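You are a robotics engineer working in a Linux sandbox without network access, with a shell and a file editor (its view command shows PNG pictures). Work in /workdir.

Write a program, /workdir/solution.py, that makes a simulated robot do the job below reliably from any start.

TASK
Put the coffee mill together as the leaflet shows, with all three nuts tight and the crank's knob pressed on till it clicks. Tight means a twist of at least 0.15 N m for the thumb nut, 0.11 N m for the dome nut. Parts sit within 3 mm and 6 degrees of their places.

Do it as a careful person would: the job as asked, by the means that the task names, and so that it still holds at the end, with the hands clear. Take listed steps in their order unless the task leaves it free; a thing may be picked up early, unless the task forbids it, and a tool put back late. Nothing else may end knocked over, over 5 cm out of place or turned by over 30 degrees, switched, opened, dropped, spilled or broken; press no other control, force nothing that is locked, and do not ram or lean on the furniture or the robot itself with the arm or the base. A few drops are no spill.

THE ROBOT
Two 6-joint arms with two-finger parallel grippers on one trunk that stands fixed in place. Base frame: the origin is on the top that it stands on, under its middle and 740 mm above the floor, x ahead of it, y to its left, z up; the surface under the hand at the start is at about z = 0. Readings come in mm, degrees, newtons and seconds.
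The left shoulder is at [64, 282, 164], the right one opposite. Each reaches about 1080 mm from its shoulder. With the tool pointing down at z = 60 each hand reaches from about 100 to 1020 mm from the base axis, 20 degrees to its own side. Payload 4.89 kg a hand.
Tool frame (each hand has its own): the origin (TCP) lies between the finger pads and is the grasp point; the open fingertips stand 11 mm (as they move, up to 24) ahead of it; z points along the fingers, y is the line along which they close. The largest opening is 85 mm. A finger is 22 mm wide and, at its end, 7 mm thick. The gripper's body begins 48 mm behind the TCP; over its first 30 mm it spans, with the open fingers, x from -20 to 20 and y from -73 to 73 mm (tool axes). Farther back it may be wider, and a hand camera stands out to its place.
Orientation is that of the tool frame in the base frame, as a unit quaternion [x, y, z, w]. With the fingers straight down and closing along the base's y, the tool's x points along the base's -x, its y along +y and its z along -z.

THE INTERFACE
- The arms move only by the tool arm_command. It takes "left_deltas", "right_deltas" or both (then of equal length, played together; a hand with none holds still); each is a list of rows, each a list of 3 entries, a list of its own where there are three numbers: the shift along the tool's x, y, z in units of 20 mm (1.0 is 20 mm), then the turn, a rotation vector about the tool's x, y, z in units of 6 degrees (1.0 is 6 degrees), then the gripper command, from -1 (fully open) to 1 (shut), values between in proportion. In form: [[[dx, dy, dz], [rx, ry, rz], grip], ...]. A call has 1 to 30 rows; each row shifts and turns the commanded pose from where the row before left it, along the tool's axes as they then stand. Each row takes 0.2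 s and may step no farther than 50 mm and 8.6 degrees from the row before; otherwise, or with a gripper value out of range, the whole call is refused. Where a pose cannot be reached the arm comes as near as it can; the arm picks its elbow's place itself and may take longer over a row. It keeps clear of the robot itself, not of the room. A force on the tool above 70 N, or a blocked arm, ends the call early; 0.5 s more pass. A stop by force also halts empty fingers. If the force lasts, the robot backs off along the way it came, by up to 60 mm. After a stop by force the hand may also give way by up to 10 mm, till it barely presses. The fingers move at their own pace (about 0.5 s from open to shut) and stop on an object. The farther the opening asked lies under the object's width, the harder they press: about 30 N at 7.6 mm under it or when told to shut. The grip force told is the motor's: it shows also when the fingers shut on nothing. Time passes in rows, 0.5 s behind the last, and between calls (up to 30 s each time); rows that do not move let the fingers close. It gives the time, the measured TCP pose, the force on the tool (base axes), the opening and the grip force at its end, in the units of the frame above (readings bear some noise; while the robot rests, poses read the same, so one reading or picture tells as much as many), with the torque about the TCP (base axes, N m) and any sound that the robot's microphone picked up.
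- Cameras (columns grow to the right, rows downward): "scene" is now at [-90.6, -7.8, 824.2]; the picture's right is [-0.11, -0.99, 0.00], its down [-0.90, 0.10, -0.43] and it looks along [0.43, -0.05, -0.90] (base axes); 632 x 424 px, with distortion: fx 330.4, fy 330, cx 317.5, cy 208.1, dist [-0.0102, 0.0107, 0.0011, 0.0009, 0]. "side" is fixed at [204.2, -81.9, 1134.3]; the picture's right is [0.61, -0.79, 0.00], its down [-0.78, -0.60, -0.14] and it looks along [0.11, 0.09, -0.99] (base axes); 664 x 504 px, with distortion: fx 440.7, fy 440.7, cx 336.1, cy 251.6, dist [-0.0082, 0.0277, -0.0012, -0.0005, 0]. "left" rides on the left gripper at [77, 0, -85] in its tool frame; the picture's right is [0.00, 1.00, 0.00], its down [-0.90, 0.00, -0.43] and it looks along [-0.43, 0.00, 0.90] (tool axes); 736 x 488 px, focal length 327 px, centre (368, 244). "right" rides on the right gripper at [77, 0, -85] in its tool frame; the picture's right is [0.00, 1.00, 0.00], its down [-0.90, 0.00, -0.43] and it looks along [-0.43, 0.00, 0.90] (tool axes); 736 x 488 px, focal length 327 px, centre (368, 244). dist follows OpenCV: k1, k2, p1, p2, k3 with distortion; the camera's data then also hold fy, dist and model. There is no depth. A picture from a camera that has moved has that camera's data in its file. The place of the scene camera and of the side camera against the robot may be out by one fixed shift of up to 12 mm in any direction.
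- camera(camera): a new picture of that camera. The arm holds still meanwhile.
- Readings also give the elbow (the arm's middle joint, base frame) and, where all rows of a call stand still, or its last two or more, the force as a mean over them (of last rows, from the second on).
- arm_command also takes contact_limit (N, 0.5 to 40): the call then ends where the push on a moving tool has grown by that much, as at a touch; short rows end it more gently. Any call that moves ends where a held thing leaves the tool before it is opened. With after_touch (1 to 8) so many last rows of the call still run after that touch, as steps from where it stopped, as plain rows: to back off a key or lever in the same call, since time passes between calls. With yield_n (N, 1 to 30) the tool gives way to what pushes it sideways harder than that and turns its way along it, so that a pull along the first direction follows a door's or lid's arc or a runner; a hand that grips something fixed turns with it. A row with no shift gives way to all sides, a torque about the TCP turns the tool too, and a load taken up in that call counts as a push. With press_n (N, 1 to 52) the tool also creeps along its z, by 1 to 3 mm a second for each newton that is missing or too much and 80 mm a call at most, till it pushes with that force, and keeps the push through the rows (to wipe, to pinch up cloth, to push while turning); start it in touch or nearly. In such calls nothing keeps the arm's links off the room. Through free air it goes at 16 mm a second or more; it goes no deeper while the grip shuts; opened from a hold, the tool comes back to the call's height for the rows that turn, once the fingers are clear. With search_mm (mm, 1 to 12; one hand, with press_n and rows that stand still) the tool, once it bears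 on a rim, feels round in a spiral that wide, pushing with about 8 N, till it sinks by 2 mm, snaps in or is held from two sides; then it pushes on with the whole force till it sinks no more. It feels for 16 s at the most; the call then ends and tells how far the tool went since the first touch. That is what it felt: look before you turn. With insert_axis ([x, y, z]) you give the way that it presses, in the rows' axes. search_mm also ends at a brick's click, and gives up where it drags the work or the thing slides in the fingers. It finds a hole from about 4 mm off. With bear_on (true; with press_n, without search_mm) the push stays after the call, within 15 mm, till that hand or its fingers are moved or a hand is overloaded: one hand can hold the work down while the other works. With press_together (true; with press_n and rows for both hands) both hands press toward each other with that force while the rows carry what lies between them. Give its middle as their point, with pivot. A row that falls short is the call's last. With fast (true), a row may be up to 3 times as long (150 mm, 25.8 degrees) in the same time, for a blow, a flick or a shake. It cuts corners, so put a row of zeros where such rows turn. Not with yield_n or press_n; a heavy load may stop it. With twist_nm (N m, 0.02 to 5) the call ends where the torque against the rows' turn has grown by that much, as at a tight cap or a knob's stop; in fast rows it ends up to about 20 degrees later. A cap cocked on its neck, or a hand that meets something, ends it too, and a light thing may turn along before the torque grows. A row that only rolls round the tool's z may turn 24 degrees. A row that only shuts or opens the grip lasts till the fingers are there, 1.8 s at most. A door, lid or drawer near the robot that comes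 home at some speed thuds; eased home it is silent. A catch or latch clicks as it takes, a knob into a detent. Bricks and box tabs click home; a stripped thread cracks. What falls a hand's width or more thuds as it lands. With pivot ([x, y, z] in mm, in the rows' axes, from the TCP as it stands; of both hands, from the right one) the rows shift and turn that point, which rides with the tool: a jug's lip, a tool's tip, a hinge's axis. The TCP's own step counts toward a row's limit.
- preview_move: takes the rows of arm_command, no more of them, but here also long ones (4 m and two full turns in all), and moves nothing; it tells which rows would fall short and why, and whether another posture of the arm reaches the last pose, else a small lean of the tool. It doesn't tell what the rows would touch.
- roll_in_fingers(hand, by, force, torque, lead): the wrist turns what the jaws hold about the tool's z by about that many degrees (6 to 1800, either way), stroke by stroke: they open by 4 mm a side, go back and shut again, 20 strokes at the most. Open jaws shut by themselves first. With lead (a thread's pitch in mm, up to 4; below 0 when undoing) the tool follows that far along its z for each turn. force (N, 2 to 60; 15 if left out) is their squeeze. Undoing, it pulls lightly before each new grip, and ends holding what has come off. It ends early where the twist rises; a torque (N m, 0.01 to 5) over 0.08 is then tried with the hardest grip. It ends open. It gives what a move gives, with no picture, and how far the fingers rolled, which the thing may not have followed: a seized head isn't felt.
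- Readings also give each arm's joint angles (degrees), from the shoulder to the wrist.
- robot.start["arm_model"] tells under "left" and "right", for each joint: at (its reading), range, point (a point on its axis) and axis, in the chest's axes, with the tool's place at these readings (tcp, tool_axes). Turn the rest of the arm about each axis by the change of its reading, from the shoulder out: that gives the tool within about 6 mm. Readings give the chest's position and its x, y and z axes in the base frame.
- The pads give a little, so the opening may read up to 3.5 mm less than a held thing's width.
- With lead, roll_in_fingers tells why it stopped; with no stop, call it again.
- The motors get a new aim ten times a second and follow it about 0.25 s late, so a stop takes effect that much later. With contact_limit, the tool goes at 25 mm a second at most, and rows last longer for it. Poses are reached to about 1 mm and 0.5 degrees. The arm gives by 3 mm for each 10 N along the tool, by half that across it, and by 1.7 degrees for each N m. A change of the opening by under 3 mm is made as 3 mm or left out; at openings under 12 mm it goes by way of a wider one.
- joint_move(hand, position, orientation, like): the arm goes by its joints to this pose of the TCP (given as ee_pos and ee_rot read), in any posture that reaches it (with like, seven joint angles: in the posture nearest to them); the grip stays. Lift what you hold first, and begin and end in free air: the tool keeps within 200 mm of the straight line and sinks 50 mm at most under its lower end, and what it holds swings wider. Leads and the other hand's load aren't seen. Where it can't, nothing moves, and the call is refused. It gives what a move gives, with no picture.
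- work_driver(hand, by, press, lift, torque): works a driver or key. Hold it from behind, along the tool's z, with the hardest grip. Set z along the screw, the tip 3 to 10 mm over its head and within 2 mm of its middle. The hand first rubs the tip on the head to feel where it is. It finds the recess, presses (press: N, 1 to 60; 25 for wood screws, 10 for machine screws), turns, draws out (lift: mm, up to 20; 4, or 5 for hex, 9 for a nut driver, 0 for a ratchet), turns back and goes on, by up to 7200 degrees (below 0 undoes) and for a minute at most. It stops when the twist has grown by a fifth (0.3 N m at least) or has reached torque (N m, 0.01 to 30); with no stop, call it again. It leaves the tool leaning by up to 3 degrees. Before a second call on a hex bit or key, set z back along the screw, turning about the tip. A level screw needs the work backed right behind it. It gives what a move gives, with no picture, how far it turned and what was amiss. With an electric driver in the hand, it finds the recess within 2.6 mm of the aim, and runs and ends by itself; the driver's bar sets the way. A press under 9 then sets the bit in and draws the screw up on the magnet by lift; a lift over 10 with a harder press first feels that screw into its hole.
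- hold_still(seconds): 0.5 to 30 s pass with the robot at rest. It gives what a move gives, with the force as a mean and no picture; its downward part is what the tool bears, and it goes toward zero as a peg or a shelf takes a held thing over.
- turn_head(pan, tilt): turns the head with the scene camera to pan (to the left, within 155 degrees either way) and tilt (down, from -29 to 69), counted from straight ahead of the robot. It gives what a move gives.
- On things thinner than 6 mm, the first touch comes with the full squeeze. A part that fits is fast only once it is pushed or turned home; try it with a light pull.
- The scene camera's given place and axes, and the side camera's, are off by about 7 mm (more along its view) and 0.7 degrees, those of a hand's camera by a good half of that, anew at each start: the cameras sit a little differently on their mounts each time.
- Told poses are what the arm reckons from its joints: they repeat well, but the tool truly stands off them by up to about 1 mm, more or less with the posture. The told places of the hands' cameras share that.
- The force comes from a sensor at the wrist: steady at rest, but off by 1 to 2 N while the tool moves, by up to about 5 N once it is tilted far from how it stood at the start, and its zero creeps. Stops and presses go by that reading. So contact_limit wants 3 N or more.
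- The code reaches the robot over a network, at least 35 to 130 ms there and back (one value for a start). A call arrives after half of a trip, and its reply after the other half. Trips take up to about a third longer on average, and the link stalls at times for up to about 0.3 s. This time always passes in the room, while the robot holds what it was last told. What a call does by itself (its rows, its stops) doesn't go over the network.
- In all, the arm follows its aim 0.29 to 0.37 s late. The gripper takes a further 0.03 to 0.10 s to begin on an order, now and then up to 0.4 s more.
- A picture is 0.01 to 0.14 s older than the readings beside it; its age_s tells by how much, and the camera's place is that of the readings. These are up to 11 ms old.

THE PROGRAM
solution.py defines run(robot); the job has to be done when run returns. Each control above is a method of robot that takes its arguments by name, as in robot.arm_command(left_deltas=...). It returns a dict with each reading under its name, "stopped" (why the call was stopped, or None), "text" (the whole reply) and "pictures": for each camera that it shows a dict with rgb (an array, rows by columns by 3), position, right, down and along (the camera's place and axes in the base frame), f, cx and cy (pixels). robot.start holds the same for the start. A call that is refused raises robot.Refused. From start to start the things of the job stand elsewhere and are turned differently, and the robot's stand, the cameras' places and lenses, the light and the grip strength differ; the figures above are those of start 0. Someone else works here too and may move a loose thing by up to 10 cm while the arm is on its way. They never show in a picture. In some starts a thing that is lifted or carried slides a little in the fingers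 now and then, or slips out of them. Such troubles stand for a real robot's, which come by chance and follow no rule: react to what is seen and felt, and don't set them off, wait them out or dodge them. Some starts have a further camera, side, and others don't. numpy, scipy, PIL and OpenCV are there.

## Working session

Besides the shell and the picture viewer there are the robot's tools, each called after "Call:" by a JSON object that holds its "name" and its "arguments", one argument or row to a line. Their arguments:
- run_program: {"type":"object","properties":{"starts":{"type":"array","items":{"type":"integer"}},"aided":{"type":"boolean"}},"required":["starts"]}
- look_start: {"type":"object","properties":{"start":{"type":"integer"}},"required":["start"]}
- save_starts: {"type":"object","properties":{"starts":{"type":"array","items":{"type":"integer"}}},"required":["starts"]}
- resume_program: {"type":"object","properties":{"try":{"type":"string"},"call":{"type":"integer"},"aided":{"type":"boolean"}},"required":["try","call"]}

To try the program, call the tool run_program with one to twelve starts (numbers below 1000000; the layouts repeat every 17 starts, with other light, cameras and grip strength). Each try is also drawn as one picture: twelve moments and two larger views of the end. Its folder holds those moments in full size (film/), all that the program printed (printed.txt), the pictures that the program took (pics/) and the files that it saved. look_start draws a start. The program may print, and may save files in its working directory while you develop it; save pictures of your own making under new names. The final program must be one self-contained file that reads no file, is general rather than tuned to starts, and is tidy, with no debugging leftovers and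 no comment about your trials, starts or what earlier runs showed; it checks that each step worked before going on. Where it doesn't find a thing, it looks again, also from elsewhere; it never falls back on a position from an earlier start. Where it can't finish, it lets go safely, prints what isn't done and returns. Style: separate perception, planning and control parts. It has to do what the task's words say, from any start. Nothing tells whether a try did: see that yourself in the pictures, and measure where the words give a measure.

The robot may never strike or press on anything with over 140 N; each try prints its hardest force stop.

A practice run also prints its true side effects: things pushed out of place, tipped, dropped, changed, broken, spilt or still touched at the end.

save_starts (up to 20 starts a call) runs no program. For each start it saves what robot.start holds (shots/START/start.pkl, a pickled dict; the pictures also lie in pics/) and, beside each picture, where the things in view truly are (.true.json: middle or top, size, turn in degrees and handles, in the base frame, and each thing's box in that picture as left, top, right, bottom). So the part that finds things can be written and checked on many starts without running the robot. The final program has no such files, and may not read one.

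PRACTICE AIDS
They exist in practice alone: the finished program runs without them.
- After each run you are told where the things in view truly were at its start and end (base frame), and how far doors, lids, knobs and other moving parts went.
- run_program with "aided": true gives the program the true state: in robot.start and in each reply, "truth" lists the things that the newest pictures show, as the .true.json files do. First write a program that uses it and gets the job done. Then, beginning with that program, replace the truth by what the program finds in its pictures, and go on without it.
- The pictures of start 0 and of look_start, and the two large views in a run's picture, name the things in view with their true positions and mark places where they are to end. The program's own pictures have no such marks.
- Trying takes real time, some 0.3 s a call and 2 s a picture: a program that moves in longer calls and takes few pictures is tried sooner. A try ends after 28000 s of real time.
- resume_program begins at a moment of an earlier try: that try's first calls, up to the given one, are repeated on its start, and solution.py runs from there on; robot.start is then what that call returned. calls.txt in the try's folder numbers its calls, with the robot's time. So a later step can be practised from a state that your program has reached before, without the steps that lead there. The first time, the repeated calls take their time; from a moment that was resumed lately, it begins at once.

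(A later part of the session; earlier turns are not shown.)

```bash
cd /workdir; cat src/00_head.py src/10_solids.py src/15_gripper.py src/20_parts.py
```

```text
"""Assembles the coffee mill, step by step as its leaflet shows.

The file has four parts: geometry (poses and solid models), perception (finding
and measuring things in pictures), planning (reach, clearance, choice of grasps)
and control (arm commands and the assembly steps).  Lengths are in mm, angles in
degrees, forces in N; poses are 4 x 4 matrices in the robot's base frame.
"""
import copy
import functools
import itertools
import typing

import cv2
import numpy as np
from scipy import ndimage
from scipy.optimize import least_squares
from scipy.spatial.transform import Rotation

HANDS = ("left", "right")


class StepFailed(Exception):
    """A step did not work out; the message says what was seen or felt."""


# =============================================================================
# Geometry
# =============================================================================

def shift(x=0.0, y=0.0, z=0.0):
    pose = np.eye(4)
    pose[:3, 3] = x, y, z
    return pose


def turn(axis, degrees):
    c, s = np.cos(np.radians(degrees)), np.sin(np.radians(degrees))
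    i, j = {"x": (1, 2), "y": (2, 0), "z": (0, 1)}[axis]
    pose = np.eye(4)
    pose[i, i], pose[i, j], pose[j, i], pose[j, j] = c, -s, s, c
    return pose


def twist(values):
    """Pose from a shift (3 values) and a rotation vector in degrees (3 values)."""
    pose = shift(*values[:3])
    pose[:3, :3] = cv2.Rodrigues(np.radians(np.asarray(values[3:], float)))[0]
    return pose


def untwist(pose):
    return np.r_[pose[:3, 3], Rotation.from_matrix(pose[:3, :3]).as_rotvec(degrees=True)]


def inverse(pose):
    back = np.eye(4)
    back[:3, :3] = pose[:3, :3].T
    back[:3, 3] = -pose[:3, :3].T @ pose[:3, 3]
    return back


def apply(pose, points):
    return np.asarray(points, float) @ pose[:3, :3].T + pose[:3, 3]


def flat_pose(x, y, yaw=0.0, z=0.0):
    return shift(x, y, z) @ turn("z", yaw)


def yaw_of(pose):
    return np.degrees(np.arctan2(pose[1, 0], pose[0, 0]))


def wrap(degrees, period=360.0):
    return (degrees + period / 2) % period - period / 2


def unit(vector):
    return vector / np.maximum(np.linalg.norm(vector, axis=-1, keepdims=True), 1e-9)


def tool_pose(point, yaw=0.0, lean=0.0):
    """Fingers down at `point`; the camera faces along `yaw`, and `lean` tips the fingers that way."""
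    return shift(*point) @ turn("z", yaw) @ turn("y", 180.0 - lean)


def tool_yaw(pose):
    return np.degrees(np.arctan2(-pose[0, 1], pose[1, 1]))


def raised(pose, height):
    return shift(z=height) @ pose


def between(start, end, step=40.0, swing=8.0):
    """Poses along the straight way from `start` (left out) to `end`."""
    travel = end[:3, 3] - start[:3, 3]
    spin = untwist(inverse(start) @ end)[3:]
    count = int(max(1, np.ceil(np.linalg.norm(travel) / step), np.ceil(np.linalg.norm(spin) / swing)))
    return [shift(*(travel * k / count)) @ start @ twist(np.r_[0, 0, 0, spin * k / count])
            for k in range(1, count + 1)]


class Block:
    """A box between two corners."""

    def __init__(self, low, high):
        self.low, self.high = np.array(low, float), np.array(high, float)

    def distance(self, points):
        gaps = np.maximum(self.low - points, points - self.high)
        return np.linalg.norm(np.maximum(gaps, 0), axis=-1) + np.minimum(gaps.max(axis=-1), 0)

    def crossing(self, points, eye):
        """How far from each point its line of sight to `eye` enters the box and leaves it."""
        with np.errstate(divide="ignore", invalid="ignore"):
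            bounds = np.array([self.low - points, self.high - points]) / unit(eye - points)
        leave = np.minimum(bounds.max(axis=0).min(axis=1), np.linalg.norm(eye - points, axis=1))
        return np.maximum(bounds.min(axis=0).max(axis=1), 0), leave

    def hides(self, points, eye):
        enter, leave = self.crossing(points, eye)
        return leave > enter

    def skin(self, step):
        """Points all over the faces."""
        axes = [np.linspace(a, b, 2 + int((b - a) / step)) for a, b in zip(self.low, self.high)]
        points = np.stack(np.meshgrid(*axes), -1).reshape(-1, 3)
        return points[self.distance(points) > -1e-6]

    def creases(self, spacing):
        for axis in range(3):
            length = self.high[axis] - self.low[axis]
            count = max(1, int(length / spacing))
            others = [k for k in range(3) if k != axis]
            for corner in itertools.product(*[(self.low[k], self.high[k]) for k in others]):
                points = np.empty((count, 3))
                points[:, others] = corner
                points[:, axis] = self.low[axis] + (np.arange(count) + 0.5) * length / count
                yield points, np.tile(np.eye(3)[axis], (count, 1))

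    def flanks(self, eye, spacing):
        return []


class Turned:
    """A body of revolution about its own z axis, from (height, radius) pairs, bottom first."""

    def __init__(self, profile, x=0.0, y=0.0, pose=None, smooth=()):
        self.z, self.r = np.array(profile, float).T
        self.pose = shift(x, y) if pose is None else pose
        self.back = inverse(self.pose)
        self.smooth = smooth
        self.slope = np.arctan2(-np.diff(self.r), np.diff(self.z))
        corners = apply(self.pose, list(itertools.product(*[(-self.r.max(), self.r.max())] * 2, self.z[[0, -1]])))
        self.low, self.high = corners.min(axis=0), corners.max(axis=0)

    def distance(self, points):
        local = apply(self.back, points)
        z, r = local[..., 2], np.hypot(local[..., 0], local[..., 1])
        nearest = np.full(z.shape, np.inf)
        heights, radii = np.r_[self.z[0], self.z, self.z[-1]], np.r_[0, self.r, 0]
        for z0, r0, dz, dr in zip(heights, radii, np.diff(heights), np.diff(radii)):
            along = np.clip(((z - z0) * dz + (r - r0) * dr) / max(dz * dz + dr * dr, 1e-9), 0, 1)
            nearest = np.minimum(nearest, np.hypot(z - z0 - along * dz, r - r0 - along * dr))
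        return np.where(r < np.interp(z, self.z, self.r, left=-1, right=-1), -nearest, nearest)

    def placed(self, z, r, angle, rise, spread, spin):
        c, s = np.cos(angle), np.sin(angle)
        points = np.stack(np.broadcast_arrays(r * c, r * s, z), -1)
        tangents = np.stack(np.broadcast_arrays(spread * c - spin * s, spread * s + spin * c, rise + 0 * z), -1)
        return apply(self.pose, points), unit(tangents) @ self.pose[:3, :3].T

    def creases(self, spacing):
        for k, (z, r) in enumerate(zip(self.z, self.r)):
            if k not in self.smooth and r > 0:
                angles = np.linspace(0, 2 * np.pi, max(10, int(2 * np.pi * r / spacing)), endpoint=False)
                yield self.placed(z, r, angles, 0.0, 0.0, 1.0)

    def flanks(self, eye, spacing):
        """The outline that the curved faces have as seen from `eye`."""
        eye = apply(self.back, eye)
        reach, bearing = max(np.hypot(eye[0], eye[1]), 1e-6), np.arctan2(eye[1], eye[0])

        def grazing(z, r, slope):
            return (r - (eye[2] - z) * np.tan(slope)) / reach

        for k, slope in enumerate(self.slope):
            dz, dr = self.z[k + 1] - self.z[k], self.r[k + 1] - self.r[k]
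            cosine = grazing(self.z[k], self.r[k], slope) if dz > 0.01 else 2.0
            if abs(cosine) < 1:
                count = max(1, int(np.hypot(dz, dr) / spacing))
                share = (np.arange(count) + 0.5) / count
                for angle in (bearing - np.arccos(cosine), bearing + np.arccos(cosine)):
                    yield self.placed(self.z[k] + share * dz, self.r[k] + share * dr, angle, dz, dr, 0.0)
        for k in self.smooth:
            angles = np.linspace(0, 2 * np.pi, max(10, int(2 * np.pi * self.r[k] / spacing)), endpoint=False)
            below, above = (np.cos(angles - bearing) > grazing(self.z[k], self.r[k], s) for s in self.slope[k - 1:k + 1])
            yield self.placed(self.z[k], self.r[k], angles[below != above], 0.0, 0.0, 1.0)


class Solid:
    """Bodies, less cuts, plus inserts; gives distances to it and the edges that a camera sees of it."""

    def __init__(self, bodies, cuts=(), inserts=(), spacing=2.5):
        self.bodies, self.cuts, self.inserts, self.spacing = list(bodies), list(cuts), list(inserts), spacing
        self.low = np.min([b.low for b in self.bodies + self.inserts], axis=0)
        self.high = np.max([b.high for b in self.bodies + self.inserts], axis=0)
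        self.box = Block(self.low, self.high)
        self.middle, self.radius = (self.low + self.high) / 2, np.linalg.norm(self.high - self.low) / 2
        self.creases = self.on_surface(
            [c for b in self.bodies + self.cuts + self.inserts for c in b.creases(spacing)])

    def distance(self, points):
        result = np.min([b.distance(points) for b in self.bodies], axis=0)
        for cut in self.cuts:
            result = np.maximum(result, -cut.distance(points))
        for insert in self.inserts:
            result = np.minimum(result, insert.distance(points))
        return result

    def on_surface(self, samples):
        points, tangents = (np.vstack([s[k] for s in samples] + [np.zeros((0, 3))]) for k in (0, 1))
        keep = np.abs(self.distance(points)) < 0.02
        return points[keep], tangents[keep]

    def voxels(self):
        """Cell size and, for each cell of the bounding box, whether it lies in the material."""
        cell = max(0.4, self.radius / 130)
        axes = [np.arange(a + cell / 2, b, cell, dtype=np.float32) for a, b in zip(self.low, self.high)]
        filled = [self.distance(np.stack(np.meshgrid([x], *axes[1:], indexing="ij"), -1))[0] < -0.9 * cell
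                  for x in axes[0]]
        return cell, np.pad(filled, 1)

    def skin(self):
        """Points all over the surface, a little over a millimetre apart."""
        cell, filled = self.voxels
        outer = ndimage.binary_dilation(filled)
        points = self.low + cell * (np.argwhere(outer & ~filled) - 0.5)
        return points[np.unique(np.round(points / 1.1), axis=0, return_index=True)[1]]

    def hides(self, points, eye):
        """Which of the points lie behind this solid, as seen from `eye`."""
        rays = unit(eye - points)
        enter, leave = self.box.crossing(points, eye)
        hidden = leave > enter
        if hidden.any():
            cell, filled = self.voxels
            way = enter[hidden, None] + (leave - enter)[hidden, None] * np.linspace(0, 1, 60) ** 1.5
            index = ((points[hidden, None] + way[..., None] * rays[hidden, None] - self.low) / cell + 1).astype(int)
            hidden[hidden] = filled[tuple(np.clip(index, 0, np.array(filled.shape) - 1).T)].any(axis=0)
        return hidden

    def edges(self, eye):
        """Points on the edges that are seen from `eye`, and the edges' directions there."""
        flanks = self.on_surface([f for b in self.bodies + self.inserts for f in b.flanks(eye, self.spacing)])
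        points, tangents = (np.vstack(pair) for pair in zip(self.creases, flanks))
        seen = ~self.hides(points, eye)
        return points[seen], tangents[seen]


class Gripper:
    """Shape of a hand in its tool frame, for an opening `gap`."""
    OPEN = 85.2
    CAMERA = np.array([[0.0, -0.9026, -0.4305, 77.0], [1.0, 0.0, 0.0, 0.0],
                       [0.0, -0.4305, 0.9026, -85.0], [0.0, 0.0, 0.0, 1.0]])

    @staticmethod
    def tip(gap):
        """How far the fingertips stand ahead of the TCP."""
        return 11.0 + 0.95 * (np.sqrt(57.15 ** 2 - (gap / 2 - 5.0) ** 2) - 43.04)

    @classmethod
    def fingers(cls, gap):
        """Boxes round the two pads, then round their links and the palm."""
        tip, face = cls.tip(gap), gap / 2
        spans = [(11, face, face + 7.5, tip - 37.5, tip), (8, face + 7, face + 12, tip - 20, tip - 6),
                 (8, face + 7, face + 17, tip - 40, tip - 20), (14, face + 3, face + 31, tip - 55, tip - 38),
                 (20, max(face, 10), max(face + 31, 46), tip - 68, tip - 48),
                 (20, 10, max(face + 31, 64), -95, tip - 66)]
        return [Block((-x, min(s * a, s * b), z0), (x, max(s * a, s * b), z1))
                for x, a, b, z0, z1 in spans for s in (-1, 1)] + [Block((-20, -32, -80), (20, 32, -48))]

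    @classmethod
    @functools.cache
    def skin(cls, gap):
        """Points all over the hand, with its housing and camera."""
        housing = [Block((-38, -22, -140), (38, 22, -76)), Block((-26, -36, -140), (26, 36, -76)),
                   Block((-56, -18, -124), (-33, 18, -80)), Block((58, -18, -120), (100, 18, -77))]
        fingers = cls.fingers(gap)
        return np.vstack([b.skin(4) for b in fingers[:4]] + [b.skin(8) for b in fingers[4:]]
                         + [b.skin(12) for b in housing]).astype(np.float32)


class Pads:
    """The crisp edges of the finger pads, from which a hand camera learns how it sits on its mount."""
    LINES = np.array([[(-11, 0.11, -36), (-11, 0.10, -7)], [(-6, -0.22, 0), (6, -0.22, 0)],
                      [(9.84, 0.7, -1.16), (9.84, 5.5, -1.16)], [(11, 6.72, -36), (11, 6.72, -7)],
                      [(11, 1.62, -36), (11, 1.62, -7)], [(11, 1.8, -36.8), (11, 6.0, -36.8)]])

    def __init__(self, gap):
        runs = [np.linspace(a, b, max(4, int(np.linalg.norm(b - a)))) for a, b in self.LINES]
        points = np.vstack(runs) + [0, gap / 2, Gripper.tip(gap)]
        tangents = np.vstack([unit(np.gradient(run, axis=0)) for run in runs])
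        self.samples = np.vstack([points, points * [1, -1, 1]]), np.vstack([tangents, tangents * [1, -1, 1]])

    def edges(self, eye):
        return self.samples



# =============================================================================
# The mill's parts
# =============================================================================

class Pinch:
    """A place where the pads can take a part.

    They close across `width` there and touch along a band that rises by `height` from `point`.
    `spin` turns the closing line about the part's axis, `slant` tips it.
    """

    def __init__(self, point, width, height, spin=0.0, slant=0.0, slack=18.0):
        self.frame = tool_pose(point, spin) @ turn("x", slant)
        self.width, self.height, self.opening = width, height, min(width + slack, 85.0)

    def turned(self):
        """The same pinch with the hand the other way round."""
        other = copy.copy(self)
        other.frame = self.frame @ turn("z", 180)
        return other


class Grasp:
    """A pinch taken with the tool leaning; the fingertips' middle lies `aside` and `ahead` of the band's foot."""

    def __init__(self, pinch, lean=0.0, aside=0.0, ahead=0.0):
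        self.width, self.opening, self.lean = pinch.width, pinch.opening, lean
        self.tool = pinch.frame @ turn("y", -lean) @ shift(aside, 0, ahead - Gripper.tip(pinch.width))
        band = apply(inverse(self.tool) @ pinch.frame, np.linspace([0, 0, 0], [0, 0, -pinch.height], 30))
        held = (np.abs(band[:, 0]) < 9) & (band[:, 2] < Gripper.tip(pinch.width) + 0.01)
        self.touch = pinch.height * held.mean()
        self.middle = band[held].mean(axis=0) if held.any() else None
        self.cost = abs(lean) / 30 + abs(aside) / 20 + 8 / (self.touch + 0.01) + abs(ahead) / 50


class Kind:
    """A sort of part: its shape, how it can lie on the table and where it can be taken.

    `period` is the turn about its axis after which it looks the same, 0 if it is round.
    `rests` are its poses on the table other than upright, as (height of its origin, tilt).
    """

    def __init__(self, name, solid, period, pinches, rests=()):
        self.name, self.solid, self.period, self.pinches = name, solid, period, pinches
        self.rests = [np.eye(4)] + [shift(z=height) @ turn("y", tilt) for height, tilt in rests]
        self.spins = [turn("z", angle) for angle in np.arange(0, 360, period or 15)]

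    def grasps(self):
        """All grasps that hold it well enough to move it about, best first."""
        pinches = self.pinches + [pinch.turned() for pinch in self.pinches if self.period]
        leans = [0, 12, -12, 24, -24, 34, -34, 45, -45, 56, -56] + [135, -135] * (len(self.rests) > 1)
        grasps = [Grasp(pinch, lean, aside, ahead) for pinch in pinches for lean in leans
                  for aside in ((0, -5, 5) if lean else (0,)) for ahead in ((9, 4, 0, -2, -4, -6) if lean else (0,))]
        grasps = [grasp for grasp in grasps if grasp.touch > 3 and
                  self.solid.distance(apply(grasp.tool, Gripper.skin(grasp.opening))).min() >= 0]
        return sorted(grasps, key=lambda grasp: grasp.cost)


def bored(profile, bore, spacing=1.0, smooth=()):
    """A turned part with a straight bore right through it."""
    return Solid([Turned(profile, smooth=smooth)], [Turned([(0, bore), (profile[-1][0], bore)])], spacing=spacing)


CASE = Kind("case", Solid(
    [Block((-66, -66, 75.5), (66, 66, 86.5)), Block((-65.5, -65.5, 0), (65.5, 65.5, 10)),
     Block((-58, -58, 10), (58, 58, 75.5))]
    + [Turned([(86.5, 5.5), (130, 5.5), (130, 3), (147, 3), (148, 2)], x, smooth=(3,)) for x in (-55, 55)],
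    [Turned([(40, 20), (79.5, 20), (79.5, 27.7), (86.5, 27.7)]), Block((-48, -58, 10), (48, 50, 56))],
    [Turned([(61, 12), (63, 12), (63, 2.9), (68, 2.9), (70, 1)])]),
    360, [Pinch((0, side * 41.3, 72.5), 49.3, 14, slack=16) for side in (-1, 1)])

DRAWER = Kind("drawer", Solid(
    [Block((-51.5, -45, 0), (51.5, -39.4, 44.5)), Block((-46.4, -39.4, 0), (46.4, 65, 39.5)),
     Turned([(0, 3.5), (11, 3.5), (11, 8), (21, 8)], pose=shift(0, -45, 23.5) @ turn("x", 90))],
    [Block((-41.7, -34.8, 4.8), (41.7, 60.3, 39.5))]),
    360, [Pinch((side * 44, y, 16), 4.7, 23.5, 90, slack=20) for y in (-14, 10, 40) for side in (-1, 1)]
    + [Pinch((0, 62.6, 16), 4.7, 23.5, slack=20)])

SHAFT = Kind("burr shaft", Solid(
    [Turned([(0, 17.1), (1, 17.1), (27.6, 8.1), (27.6, 6), (96, 6)]),
     Turned([(96, 3), (115, 3), (116.5, 2)], smooth=(1,))], spacing=1.5),
    0, [Pinch((0, 0, 72), 12, 24, slack=22), Pinch((0, 0, 36), 12, 24, slack=22)], [(17.1, 97.0)])

SQUARE = Solid([Block((-3.8, -3.8, 96), (3.8, 3.8, 106.5))], spacing=0.6)

RING = Kind("ring burr", Solid(
    [Turned([(0, 27.1), (19.5, 27.1)])], [Turned([(0, 12), (6, 12), (19.5, 22.1)])], spacing=1.5),
    0, [Pinch((0, 0, 3), 54.2, 16.5)], [(27.1, 90), (19.5, 180)])

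HOPPER = Kind("hopper", Solid(
    [Turned([(0, 28.6), (8, 28.6), (22.6, 41.6), (39.5, 46.6)], smooth=(2,))],
    [Turned([(0, 26), (8, 26), (22.6, 39), (39.5, 44.1)], smooth=(2,))], spacing=2),
    0, [Pinch((0, side * 40.4, 25), 3.9, 15, slant=side * 16.5) for side in (1, -1)])

BRIDGE = Kind("bridge", Solid(
    [Block((-66.7, -11.8, 0), (66.7, 11.8, 9))],
    [Turned([(0, radius), (9, radius)], x) for x, radius in ((0, 6.5), (-55, 3.8), (55, 3.8))], spacing=1.5),
    180, [Pinch((x, 0, 1.5), 23.6, 7.5) for x in (0, 25, -25)])

THUMB_NUT = Kind("thumb nut", bored([(0, 7), (3, 7), (3, 11.6), (14, 11.6)], 3.3),
                 0, [Pinch((0, 0, 3), 23.4, 11)], [(11.6, 90), (14, 180)])

BUSH = Kind("bush", bored([(0, 12), (9, 12)], 6.4), 0, [Pinch((0, 0, 1.5), 24, 7.5)], [(12, 90)])

WHEEL = Kind("setting wheel", bored([(0, 20.6), (8, 20.6)], 6.4, 1.5), 0, [Pinch((0, 0, 1.5), 41, 6.5)], [(20.6, 90)])

CRANK = Kind("crank", Solid(
    [Turned([(0, 12), (12, 12)]), Block((0, -6.4, 1.2), (85, 6.4, 8.5)),
     Turned([(0, 10), (10, 10), (10, 4), (24.5, 4), (26, 2.5)], 85, smooth=(3,))],
    [Block((-4.15, -4.15, 0), (4.15, 4.15, 12))], spacing=1.2),
    360, [Pinch((x, 0, 1.5), 12.8, 7, slack=20) for x in (27, 42, 58)])

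DOME_NUT = Kind("dome nut", Solid(
    [Turned([(0, 12.9), (8.3, 12.9), (14, 11.4), (19.6, 6), (20, 3)], smooth=(1, 2, 3))], spacing=1),
    0, [Pinch((0, 0, 1.5), 25.8, 8)], [(12.9, 90)])

KNOB = Kind("knob", Solid(
    [Turned([(0, 11.4), (17.2, 11.4), (22.8, 15.5), (31.6, 15.8), (38.2, 13), (42, 9.7)], smooth=(2, 3, 4))],
    [Turned([(0, 5.3), (18, 5.3)])], spacing=1.2),
    0, [Pinch((0, 0, 18), 31.6, 15)], [(11.2, 79.5), (42, 180)])

KINDS = [CASE, DRAWER, HOPPER, RING, BRIDGE, CRANK, WHEEL, KNOB, BUSH, THUMB_NUT, THUMB_NUT, SHAFT, DOME_NUT]


class Thing:
    """One part and where it is: its pose is `local` in the frame of its `holder` (a hand, the case or none)."""

    def __init__(self, kind, pose):
        self.kind, self.holder, self.local = kind, None, pose

    @property
    def pose(self):
        return self.local if self.holder is None else self.holder.pose @ self.local

    def hand_to(self, holder, pose=None):
        pose = self.pose if pose is None else pose
        self.holder, self.local = holder, pose if holder is None else inverse(holder.pose) @ pose

    @property
    def footing(self):
        """The level frame on the table under it."""
        return flat_pose(*self.pose[:2, 3], tool_yaw(self.pose))

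    @property
    def upright(self):
        return self.pose[2, 2] > 0.95
```

```bash
cd /workdir; cat src/30_vision.py src/40_planning.py
```

```text
# =============================================================================
# Perception
# =============================================================================

def sample(image, pixels):
    """Bilinear look-up at an array (rows, columns, 2) of pixel places; zero outside the image."""
    pixels = np.asarray(pixels, np.float32)
    return cv2.remap(image, pixels[..., 0], pixels[..., 1], cv2.INTER_LINEAR)


def edge_field(tones, floor):
    """Two channels: cosine and sine of twice the edge normal's angle, fading out where contrast is under `floor`."""
    across, down = (cv2.Sobel(tones, -1, *order, ksize=3) / 8 for order in ((1, 0), (0, 1)))
    xx, yy, xy = (across ** 2).sum(-1), (down ** 2).sum(-1), (across * down).sum(-1)
    return np.dstack([xx - yy, 2 * xy]) / (xx + yy + floor ** 2)[..., None]


def doubled(normals):
    return np.stack([normals[..., 0] ** 2 - normals[..., 1] ** 2, 2 * normals[..., 0] * normals[..., 1]], -1)


class Mount:
    """How far a hand camera sits off its told place: a shift and a turn in its own axes."""
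    SPREAD = np.array([4.0, 4.0, 5.0, 0.3, 0.3, 0.3])

    def __init__(self):
        self.error = np.zeros(6)


class Picture:
    """A hand camera's picture, with where the hand stood."""

    def __init__(self, data, mount, gap):
        self.rgb, self.mount, self.gap = np.asarray(data["rgb"], np.uint8), mount, gap
        self.focal, self.centre = data["f"], np.array([data["cx"], data["cy"]]) - 0.5
        told = shift(*data["position"])
        told[:3, :3] = Rotation.from_matrix(np.transpose([data["right"], data["down"], data["along"]])).as_matrix()
        self.tool = told @ inverse(Gripper.CAMERA)
        self.size = np.array(self.rgb.shape[1::-1])
        self.fingers = [Block(block.low - 0.6, block.high + 0.6) for block in Gripper.fingers(gap)]

    @property
    def pose(self):
        return self.tool @ Gripper.CAMERA @ twist(self.mount.error)

    def tones(self):
        """Smoothed logarithmic colours, so that an edge counts alike in light and in shade."""
        return np.log(cv2.GaussianBlur(self.rgb.astype(np.float32), (0, 0), 0.8) + 30)

    def field(self):
        return edge_field(self.tones, 0.022)

    def clear(self):
        """1 where the picture is not covered by the hand's own fingers."""
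        mask = np.ones(self.rgb.shape[:2], np.uint8)
        to_camera = inverse(Gripper.CAMERA @ twist(self.mount.error))
        for block in self.fingers:
            corners = self.project(apply(to_camera, list(itertools.product(*zip(block.low, block.high)))))
            cv2.fillConvexPoly(mask, cv2.convexHull(np.round(corners).astype(np.int32)), 0)
        mask[[0, -1]], mask[:, [0, -1]] = 0, 0
        return cv2.erode(mask, np.ones((7, 7), np.uint8)).astype(np.float32)

    def project(self, points):
        """Pixels of points given in the camera's frame."""
        return points[..., :2] / np.maximum(points[..., 2:], 1.0) * self.focal + self.centre

    def pixels(self, points):
        return self.project(apply(inverse(self.pose), points))

    def normals(self, points, tangents):
        along = unit(self.project(points + 0.2 * tangents) - self.project(points))
        return np.stack([-along[..., 1], along[..., 0]], -1)

    def nearest_edges(self, pixels, normals, reach):
        """For each pixel, the offset along its normal to the likeliest edge, and that edge's weight."""
        offsets = np.arange(-reach - 1, reach + 1.01, 0.5)
        line = pixels[:, None] + offsets[:, None] * normals[:, None]
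        profile = sum(sample(self.tones, line + k * normals[:, None, ::-1] * [1, -1]) for k in (-1.2, 0, 1.2)) / 3
        slope = np.linalg.norm(profile[:, 2:] - profile[:, :-2], axis=2)
        peaks = (slope[:, 1:-1] >= slope[:, 2:]) & (slope[:, 1:-1] >= slope[:, :-2])
        merit = peaks * np.sqrt(slope[:, 1:-1]) * np.exp(-(offsets[2:-2] / reach) ** 2)
        rows, best = np.arange(len(pixels)), merit.argmax(axis=1)
        before, top, after = (slope[rows, best + k] for k in range(3))
        fine = np.clip(0.5 * (before - after) / np.minimum(before - 2 * top + after, -1e-6), -1, 1)
        inside = np.all((line[:, [0, -1]] > 2) & (line[:, [0, -1]] < self.size - 3), axis=(1, 2))
        return offsets[best + 2] + 0.5 * fine, inside * (merit.max(axis=1) > 0) * top ** 2 / (top ** 2 + 0.04 ** 2)


class Sighting:
    """The edges of a solid that a picture should show, less those behind the fingers or behind `others`."""

    def __init__(self, picture, solid, pose, others=(), fingers=True):
        self.picture = picture
        camera = picture.pose
        points, tangents = solid.edges(apply(inverse(pose), camera[:3, 3]))
        world = apply(pose, points)
        ahead = apply(inverse(camera), world)
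        seen = (ahead[:, 2] > 30) & np.all(np.abs(picture.project(ahead) - picture.centre) < picture.size / 2 - 4, 1)
        for other, place in [(block, picture.tool) for block in picture.fingers] * fingers + list(others):
            if seen.any():
                back = inverse(place)
                seen[seen] = ~other.hides(apply(back, world[seen]), apply(back, camera[:3, 3]))
        self.points, self.tangents, self.share = points[seen], tangents[seen], seen.mean() if len(seen) else 0.0

    def lay(self, in_camera):
        """Pixels and normals of the edges, for the solid's pose in the camera's frame."""
        points = apply(in_camera, self.points)
        return self.picture.project(points), self.picture.normals(points, self.tangents @ in_camera[:3, :3].T)

    def support(self, in_camera):
        """How well the picture's edges run along the solid's: near 0 by chance, 1 at best."""
        pixels, normals = self.lay(in_camera)
        return float((sample(self.picture.field, pixels[None])[0] * doubled(normals)).sum(-1).mean())


def adjust(terms, values, spread, reaches, centre=0.0):
    """Fits `values` so that model edges lie on picture edges.

    Each term is a sighting and a function from the values to the solid's pose in that camera's frame.
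    `spread` is how far each value is expected to lie from `centre`; `reaches` are search widths in pixels.
    """
    values, firmness = np.array(values, float), 1 / np.asarray(spread, float) ** 2
    terms = [term for term in terms if len(term[0].points)]
    for reach in reaches if terms else ():
        slopes, misses, weights = [], [], []
        for sighting, place in terms:
            pixels, normals = sighting.lay(place(values))
            miss, weight = sighting.picture.nearest_edges(pixels, normals, reach)
            moved = [sighting.picture.project(apply(place(values + step), sighting.points))
                     for step in 0.01 * np.eye(len(values))]
            slopes.append(((np.array(moved) - pixels) * normals).sum(-1).T / 0.01)
            misses.append(miss)
            weights.append(weight)
        slopes, misses, weights = np.vstack(slopes), np.concatenate(misses), np.concatenate(weights)
        step = np.zeros(len(values))
        for tolerance in (0.6, 0.4, 0.3, 0.2, 0.2):
            trust = 2 * weights / (1 + ((slopes @ step - misses) / (tolerance * reach)) ** 2)
            step = np.linalg.solve(slopes.T @ (trust[:, None] * slopes) + np.diag(firmness),
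                                   slopes.T @ (trust * misses) - firmness * (values - centre))
        values += step
    return values


class Match:
    """Fits solids that keep their places to one another into pictures.

    `members` are (solid, pose) pairs; they move with `frame`, along and about whose axes each `spread` counts.
    """

    def __init__(self, members, frame, pictures, others=()):
        self.members = [(solid, inverse(frame) @ pose) for solid, pose in members]
        self.start, self.values, self.pictures, self.others = frame, np.zeros(6), pictures, list(others)

    @property
    def frame(self):
        return self.start @ twist(self.values)

    @property
    def pose(self):
        """Where the first member now is."""
        return self.frame @ self.members[0][1]

    def terms(self):
        placed = [(solid, self.frame @ local) for solid, local in self.members]
        terms = [(Sighting(picture, *placed[k], self.others + placed[:k] + placed[k + 1:]),
                  lambda v, front=inverse(picture.pose) @ self.start, local=local: front @ twist(v) @ local)
                 for picture in self.pictures for k, (_, local) in enumerate(self.members)]
        return [term for term in terms if len(term[0].points)]

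    def scan(self, *ranges, blur=1.5):
        """Jumps to the best of all combinations of the six ranges of values."""
        steps = np.array(list(itertools.product(*[np.atleast_1d(values) for values in ranges])), float)
        shifts, turns = steps[:, :3], steps[:, 3:]
        scores = np.zeros(len(steps))
        for sighting, place in self.terms():
            picture, few = sighting.picture, slice(None, None, 1 + len(sighting.points) // 200)
            field, front = cv2.GaussianBlur(picture.field, (0, 0), blur), inverse(picture.pose) @ self.start
            for spin in np.unique(turns, axis=0):
                rows, in_camera = np.all(turns == spin, axis=1), place(self.values + np.r_[0, 0, 0, spin])
                points = apply(in_camera, sighting.points[few]) + (shifts[rows] @ front[:3, :3].T)[:, None]
                weights = doubled(sighting.lay(in_camera)[1][few]) * (few.step or 1)
                scores[rows] += (sample(field, picture.project(points)) * weights).sum(axis=(1, 2))
        best = steps[np.argmax(scores - 1e-6 * np.abs(steps).sum(axis=1))]
        self.start, self.values = self.start @ twist(self.values + best), np.zeros(6)
        return self

    def refine(self, spread, reaches=(4, 3, 2, 1.5)):
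        for stage in (reaches[:2], reaches[2:]):
            self.values = adjust(self.terms(), self.values, np.maximum(spread, 1e-3), stage)
        return self

    def rate(self):
        """Sets `support`, how well the pictures bear the fit out, and `share`, how much of it they show."""
        terms = self.terms()
        counts = np.array([len(sighting.points) for sighting, _ in terms])
        self.support = counts @ [s.support(place(self.values)) for s, place in terms] / max(counts.sum(), 1)
        self.share = max([sighting.share for sighting, _ in terms], default=0.0)
        return self


def pad_terms(pictures):
    return [(Sighting(picture, Pads(picture.gap), picture.tool, fingers=False),
             lambda v: inverse(Gripper.CAMERA @ twist(v[:6]))) for picture in pictures]


def calibrate_on_fingers(pictures):
    """Sets the mount of the camera that took these pictures, all with the hand wide open."""
    first = pictures[0]
    field = cv2.GaussianBlur(np.mean([edge_field(p.tones, 0.05) for p in pictures], axis=0), (0, 0), 1.2)
    points, tangents = (part[::3] for part in Pads(first.gap).samples)
    back = inverse(Gripper.CAMERA)
    points, tangents = apply(back, points), tangents @ back[:3, :3].T
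    weights = doubled(first.normals(points, tangents))
    across = np.array(list(itertools.product(np.arange(-13, 13.1, 0.6), repeat=2)))
    best = (-np.inf, None)
    for depth in np.arange(-15, 15.1, 1.5):
        shifts = np.c_[across, np.full(len(across), depth)]
        scores = (sample(field, first.project(points - shifts[:, None])) * weights).sum(-1).mean(-1)
        best = max(best, (scores.max(), tuple(shifts[scores.argmax()])))
    first.mount.error = adjust(pad_terms(pictures), np.r_[best[1], 0, 0, 0], Mount.SPREAD / len(pictures) ** 0.5,
                               (4, 3, 2, 1.5, 1.5))
    for picture in pictures:
        picture.__dict__.pop("clear", None)



def calibrate_on_solid(pictures, solid, pose, others):
    """Improves the camera's mount from pictures of a solid taken at several turns of the wrist; returns its pose."""
    mount = pictures[0].mount
    values = np.r_[mount.error, np.zeros(6)]
    for reaches in ((5, 3), (2, 1.5, 1.5)):
        terms = [(Sighting(picture, solid, pose @ twist(values[6:]), others),
                  lambda v, told=picture.tool @ Gripper.CAMERA: inverse(told @ twist(v[:6])) @ pose @ twist(v[6:]))
                 for picture in pictures]
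        values = adjust(terms + pad_terms(pictures), values, np.r_[Mount.SPREAD, 5, 5, 2, 0.1, 0.1, 3], reaches)
        mount.error = values[:6]
    return pose @ twist(values[6:])


# =============================================================================
# Planning
# =============================================================================

class Kinematics:
    """Closed-form kinematics of one arm, elbow up and wrist down."""
    UPPER, FORE, OFFSET, WRIST, TOOL = 425.0, 392.0, 134.0, 100.0, 242.0
    LIMITS = np.array([[-165, 165], [-90, 107], [10, 160], [-60, 265], [22, 158], [-170, 170]], float)

    def __init__(self, start, hand):
        self.side = -1.0 if hand == "left" else 1.0
        self.shoulder = np.add(start["arm_model"][hand]["point"][0], start["chest position"])

    def solve(self, pose):
        """Joint angles for a tool pose, or None where it is out of reach."""
        x_axis, z_axis = pose[:3, 0], pose[:3, 2]
        wrist = pose[:3, 3] - self.TOOL * z_axis - self.shoulder
        radius = np.hypot(wrist[0], wrist[1])
        if radius < self.OFFSET + 40:
            return None
        heading = np.arctan2(wrist[1], wrist[0]) - np.arcsin(self.side * self.OFFSET / radius)
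        ahead = np.array([np.cos(heading), np.sin(heading), 0.0])
        across = np.array([-ahead[1], ahead[0], 0.0])
        roll = np.arcsin(np.clip(-self.side * z_axis @ across, -1, 1))
        pitch = np.arctan2(-z_axis @ ahead, -z_axis[2])
        link = np.cos(pitch) * ahead - [0, 0, np.sin(pitch)]
        out, up = (wrist - self.WRIST * link) @ ahead, (wrist - self.WRIST * link)[2]
        bend = (out ** 2 + up ** 2 - self.UPPER ** 2 - self.FORE ** 2) / (2 * self.UPPER * self.FORE)
        if abs(bend) > 1:
            return None
        elbow = np.arccos(bend)
        lift = np.arctan2(out, up) - np.arctan2(self.FORE * np.sin(elbow), self.UPPER + self.FORE * bend)
        spin = np.arctan2(link @ pose[:3, 1], -link @ x_axis)
        joints = np.degrees([self.side * heading, lift, elbow, lift + elbow - pitch, np.pi / 2 + roll, self.side * spin])
        inside = np.all(joints >= self.LIMITS[:, 0]) and np.all(joints <= self.LIMITS[:, 1])
        return joints if inside else None

    def frames(self, joints):
        """Frames at the shoulder, the elbow, the three joints of the wrist and the tool."""
        base, lift, elbow, nod, roll, spin = joints
        shoulder = shift(*self.shoulder) @ turn("z", self.side * base)
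        fore = shoulder @ turn("y", lift) @ shift(z=self.UPPER) @ turn("y", elbow)
        first = fore @ shift(z=self.FORE) @ turn("y", -nod)
        second = first @ shift(y=self.side * self.OFFSET)
        third = second @ shift(x=self.WRIST) @ turn("x", self.side * (90 - roll)) @ turn("y", 180)
        return shoulder, fore, first, second, third, third @ turn("z", self.side * spin) @ shift(z=self.TOOL)

    def links(self, joints):
        """The arm as capsules, one row each: two ends and a radius.  Rows 0 to 2 are base, shoulder and upper arm."""
        frames = self.frames(joints)
        shoulder, elbow, first, second, third = (frame[:3, 3] for frame in frames[:5])
        out = self.side * frames[0][:3, 1]
        hand = apply(frames[5], [(0, 0, -262), (0, 0, -100), (0, -50, -65), (0, 50, -65), (0, -47, -40), (0, -47, 3),
                                 (0, 47, -40), (0, 47, 3), (-44, 0, -105), (80, 0, -98)])
        ends = np.vstack([shoulder * [1, 1, 0], shoulder, shoulder, shoulder + 150 * out, shoulder + 138 * out,
                          elbow + 138 * out, elbow + 150 * out, elbow, elbow, first, first, second, second, third, hand])
        return np.c_[ends.reshape(-1, 6), [65, 62, 48, 62, 40, 42, 42, 40, 24, 12, 12, 22]]


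def beads(capsules, count=5):
    """Points along capsules, and their radii."""
    return np.linspace(capsules[:, :3], capsules[:, 3:6], count).reshape(-1, 3), np.tile(capsules[:, 6], count)


def capsule_gap(these, those):
    """The narrowest gap between two sets of capsules."""
    points, radii = beads(these)
    offsets, runs = points[:, None] - those[:, :3], those[:, 3:6] - those[:, :3]
    along = np.clip((offsets * runs).sum(-1) / (runs * runs).sum(-1), 0, 1)
    return (np.linalg.norm(offsets - along[..., None] * runs, axis=-1) - radii[:, None] - those[:, 6]).min()


class Chart:
    """A grid of cells over the table."""

    def __init__(self, cell):
        self.cell, self.corner = cell, np.array([-150.0, -720.0])
        self.shape = (int(930 / cell), int(1440 / cell))

    def cells(self, points):
        index = ((points[..., :2] - self.corner) / self.cell + 0.5).astype(int)
        return np.clip(index[..., 0], 0, self.shape[0] - 1), np.clip(index[..., 1], 0, self.shape[1] - 1)

    def places(self):
        return self.corner + self.cell * np.moveaxis(np.indices(self.shape, np.float32), 0, -1)


class Room:
    """How high whatever stands on the table reaches, cell by cell; a hand is clear where it stays above that."""
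    CHART = Chart(1.5)
    BOOM = np.array([[-5.0, 0, 108, -100, 0, 825, 0]])

    def __init__(self, fixed, things, depth):
        self.heights, self.depth, self.grown = fixed.copy(), depth, {}
        for thing in things:
            points = apply(thing.pose, thing.kind.solid.skin)
            np.maximum.at(self.heights, self.CHART.cells(points), points[:, 2].astype(np.float32))

    @classmethod
    def mast(cls):
        x, y = np.moveaxis(cls.CHART.places, -1, 0)
        return np.maximum(48 * (np.hypot(x, y) < 52), 108 * ((np.abs(x) < 74) & (np.abs(y) < 29))).astype(np.float32)

    def sinks(self, points, margin):
        """How deep each point lies in things that are grown sideways by `margin`."""
        if margin not in self.grown:
            size = 2 * int(round(margin / self.CHART.cell)) + 1
            self.grown[margin] = cv2.dilate(self.heights, cv2.getStructuringElement(cv2.MORPH_ELLIPSE, (size, size)))
        return self.grown[margin][self.CHART.cells(points)] - points[..., 2]

    def crowding(self, tools, gap, margin=3):
        """For each tool pose a cost that grows as the hand nears something; infinite where it would touch."""
        tools = np.asarray(tools, np.float32)
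        points = Gripper.skin(round(gap)) @ tools[:, :3, :3].transpose(0, 2, 1) + tools[:, None, :3, 3]
        cost = sum(np.minimum((self.sinks(points - [0, 0, drop], wide) > 0).sum(axis=1) ** 0.5 / 12, 1.5) * weight
                   for wide, drop, weight in ((8, 0, 1.0), (20, 0, 0.5)))
        touches = (self.sinks(points, margin).max(axis=1) > -0.6) | (points[..., 0].max(axis=1) > self.depth)
        return np.where(touches, np.inf, cost)


class Reach:
    """Judges the poses of one arm while the other, given by its links, stands still."""

    def __init__(self, kinematics, other, room):
        self.kinematics, self.other, self.room = kinematics, other, room

    def strain(self, joints):
        """A cost that grows as the arm nears the robot, the room or its limits; infinite where it cannot go."""
        if joints is None:
            return np.inf
        links = self.kinematics.links(joints)
        wrist, radii = beads(links[4:8])
        if (wrist[:, 0] + radii).max() > self.room.depth or self.room.sinks(wrist - [0, 0, 55], 45).max() > 0:
            return np.inf
        gap = min(capsule_gap(links[2:], self.other) - 8, capsule_gap(links[5:], links[:3]),
                  capsule_gap(links[3:], Room.BOOM) - 5)
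        limits = Kinematics.LIMITS
        play = min((joints - limits[:, 0]).min(), (limits[:, 1] - joints).min())
        return np.inf if gap < 24 else max(0.0, 1 - (gap - 24) / 30) * 3 + max(0.0, 1 - play / 12)

    def descent(self, tool, height=70.0):
        """The strain of coming down on this pose from above, and the joints there."""
        joints = self.kinematics.solve(tool)
        strain = self.strain(joints)
        if strain < np.inf:
            strain = max(strain, self.strain(self.kinematics.solve(raised(tool, height))))
        return strain, joints

    def passable(self, joints, skin):
        """Whether the arm, with the points `skin` riding on its tool, has a wide berth in each of these postures."""
        for posture in joints:
            points = apply(self.kinematics.frames(posture)[5], skin)
            if (self.room.sinks(points, 20).max() > -14 or points[:, 0].max() > self.room.depth
                    or self.strain(posture) == np.inf):
                return False
        return True

    def route(self, start, end, skin):
        """Legs from `start` to `end`: straight up, across by the joints, straight down."""
        side = -self.kinematics.side
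        detours = [[]] + [[tool_pose((x, side * y, 300), yaw)] for x, y in ((400, 150), (420, 330), (300, 60))
                          for yaw in (0, 90, -90)]
        for detour in detours:
            for height in np.arange(min(start[2, 3], end[2, 3]), 441, 20):
                stops = [raised(pose, max(0, height - pose[2, 3])) for pose in [start] + detour + [end]]
                corners = [self.kinematics.solve(pose) for pose in stops]
                if any(corner is None for corner in corners):
                    continue
                joints = np.vstack([np.linspace(a, b, 2 + int(np.abs(b - a).max() / 3))
                                    for a, b in zip(corners, corners[1:])])
                if self.passable(joints[[0, -1, len(joints) // 2]], skin) and self.passable(joints, skin):
                    return [between(start, stops[0], 48), self.sweep(corners), between(stops[-1], end, 48)]
        return None

    def sweep(self, corners):
        """Tool poses, one row apart, on the way through these postures."""
        fine = [self.kinematics.frames(joints)[5] for a, b in zip(corners, corners[1:])
                for joints in np.linspace(a, b, 2 + int(np.abs(b - a).max() * 1.5))]
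        poses = [fine[0]]
        for pose, following in zip(fine[1:], fine[2:]):
            step = inverse(poses[-1]) @ following
            if np.linalg.norm(step[:3, 3]) > 47 or np.trace(step) - 2 < 2 * np.cos(np.radians(8.2)):
                poses.append(pose)
        return poses[1:] + [fine[-1]]


class Transfer(typing.NamedTuple):
    """A planned pick and place: the arm, its grasp, the part's pose when taken and when set down."""
    cost: float
    arm: object
    grasp: Grasp
    source: np.ndarray
    goal: np.ndarray


def plan_transfer(thing, grasps, goals, room, reaches, margin=3):
    """The cheapest way to carry `thing` to one of `goals`, which are (pose, cost) pairs; None if there is none.

    `reaches` holds, for each arm, its Reach.  `margin` is the least berth of the hand at the goal.
    """
    best = None
    spins = thing.kind.spins if thing.upright or thing.pose[2, 2] < -0.95 else thing.kind.spins[::12]
    sources = [(thing.pose @ spin, 0.0) for spin in spins]
    for grasp in grasps:
        if best is not None and grasp.cost > best.cost - 1.0:
            break
        ends = []
        for poses, berth in ((sources, 3), (goals, margin)):
            poses = [(pose, cost) for pose, cost in poses if (pose @ grasp.tool)[2, 2] < -0.5]
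            if poses:
                costs = room.crowding([pose @ grasp.tool for pose, _ in poses], grasp.opening, berth)
                poses = sorted(((pose, a + b) for (pose, a), b in zip(poses, costs) if b < np.inf), key=lambda p: p[1])
            if not poses:
                break
            ends.append(poses)
        for arm, reach in reaches.items() if len(ends) == 2 else ():
            picks, places = ([], [])
            for found, poses in ((picks, ends[0]), (places, ends[1] )):
                for pose, cost in poses if found is picks or picks else ():
                    strain, joints = reach.descent(pose @ grasp.tool)
                    if strain < np.inf and len(found) < 30:
                        found.append((cost + strain, joints, pose))
            for (first, taking, source), (second, setting, goal) in itertools.product(picks, places):
                travel = np.abs(taking - arm.joints).max() + np.abs(setting - taking).max()
                cost = grasp.cost + first + second + travel / 200 + 0.3 * arm.parked
                if best is None or cost < best.cost:
                    best = Transfer(cost, arm, grasp, source, goal)
    return best


def footprint(low, high, step=10.0):
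    """Points all over a rectangle on the table."""
    axes = [np.linspace(a, b, 2 + int((b - a) / step)) for a, b in zip(low[:2], high[:2])]
    return np.stack(np.meshgrid(*axes, [0.0]), -1).reshape(-1, 3)


def free_spots(thing, room, near, rest, count=8):
    """Goals, as (pose, cost), where the thing can lie in pose `rest` with room all round and in easy reach."""
    solid, goals = thing.kind.solid, []
    outline = apply(rest, solid.skin[::len(solid.skin) // 150]) * [1, 1, 0]
    yaws = np.arange(0, 360, 30) if thing.kind.period or abs(rest[2, 2]) < 0.95 else [0]
    for x, y, yaw in itertools.product(np.arange(230, room.depth - 110, 20), np.arange(-440, 441, 20), yaws):
        pose = flat_pose(x, y, yaw) @ shift(*-outline.mean(axis=0))
        points = apply(pose, outline)
        if np.hypot(x - 60, abs(y) - 420) > 285 and room.sinks(points, 20).max() <= 0:
            crowded = sum((room.sinks(points, margin) > 0).mean() ** 0.3 for margin in (32, 45))
            travel = np.linalg.norm(pose[:2, 3] - thing.pose[:2, 3]) + np.linalg.norm(pose[:2, 3] - near)
            goals.append((pose @ rest, crowded + travel / 500 + abs(x - 340) / 300))
    goals.sort(key=lambda goal: goal[1])
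    chosen = []
    for pose, cost in goals:
        if all(np.linalg.norm(pose[:2, 3] - other[:2, 3]) > 50 for other in chosen) and len(chosen) < count:
            chosen.append(pose)
    if len(yaws) > 1:
        return [goal for goal in goals if any(np.linalg.norm(goal[0][:2, 3] - p[:2, 3]) < 50 for p in chosen)][:150]
    return [(pose @ spin, cost) for pose, cost in goals if any(pose is other for other in chosen)
            for spin in thing.kind.spins]


def stands(case, loose, room):
    """Poses for the case with a lane for the drawer before it, best first, each with the parts that are in the way."""
    under = footprint((-66, -66), (66, 66))
    lane = footprint((-56, -205), (56, -66))
    rooms = [Room(np.zeros_like(room.heights), [thing], room.depth) for thing in loose]
    grid = itertools.product(np.arange(260, room.depth - 200, 20), np.arange(-100, 101, 20), np.arange(0, 360, 15))
    poses = np.array([case.footing] + [flat_pose(*place) for place in grid])
    under, lane = (points @ poses[:, :3, :3].transpose(0, 2, 1) + poses[:, None, :3, 3] for points in (under, lane))
    costs = np.hypot(poses[:, 0, 3] - 330, poses[:, 1, 3]) / 200
    costs[1:] += 1.2 + np.abs([wrap(yaw_of(pose) - yaw_of(poses[0])) for pose in poses[1:]]) / 500
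    costs[(room.sinks(under, 20).max(axis=1) > 0) | (room.sinks(lane, 20).max(axis=1) > 0)] = np.inf
    blocked = []
    for thing, alone in zip(loose, rooms):
        covered = alone.sinks(under, 20).max(axis=1) > 0
        covered[0] = False
        in_lane = alone.sinks(lane, 45 if alone.heights.max() > 60 else 14).max(axis=1) > 0
        blocked.append(covered | (in_lane & (thing.kind is not DRAWER)))
    costs += np.sum(blocked, axis=0)
    for k in np.argsort(costs)[:np.isfinite(costs).sum()]:
        yield poses[k], [thing for thing, flags in zip(loose, blocked) if flags[k]]
```

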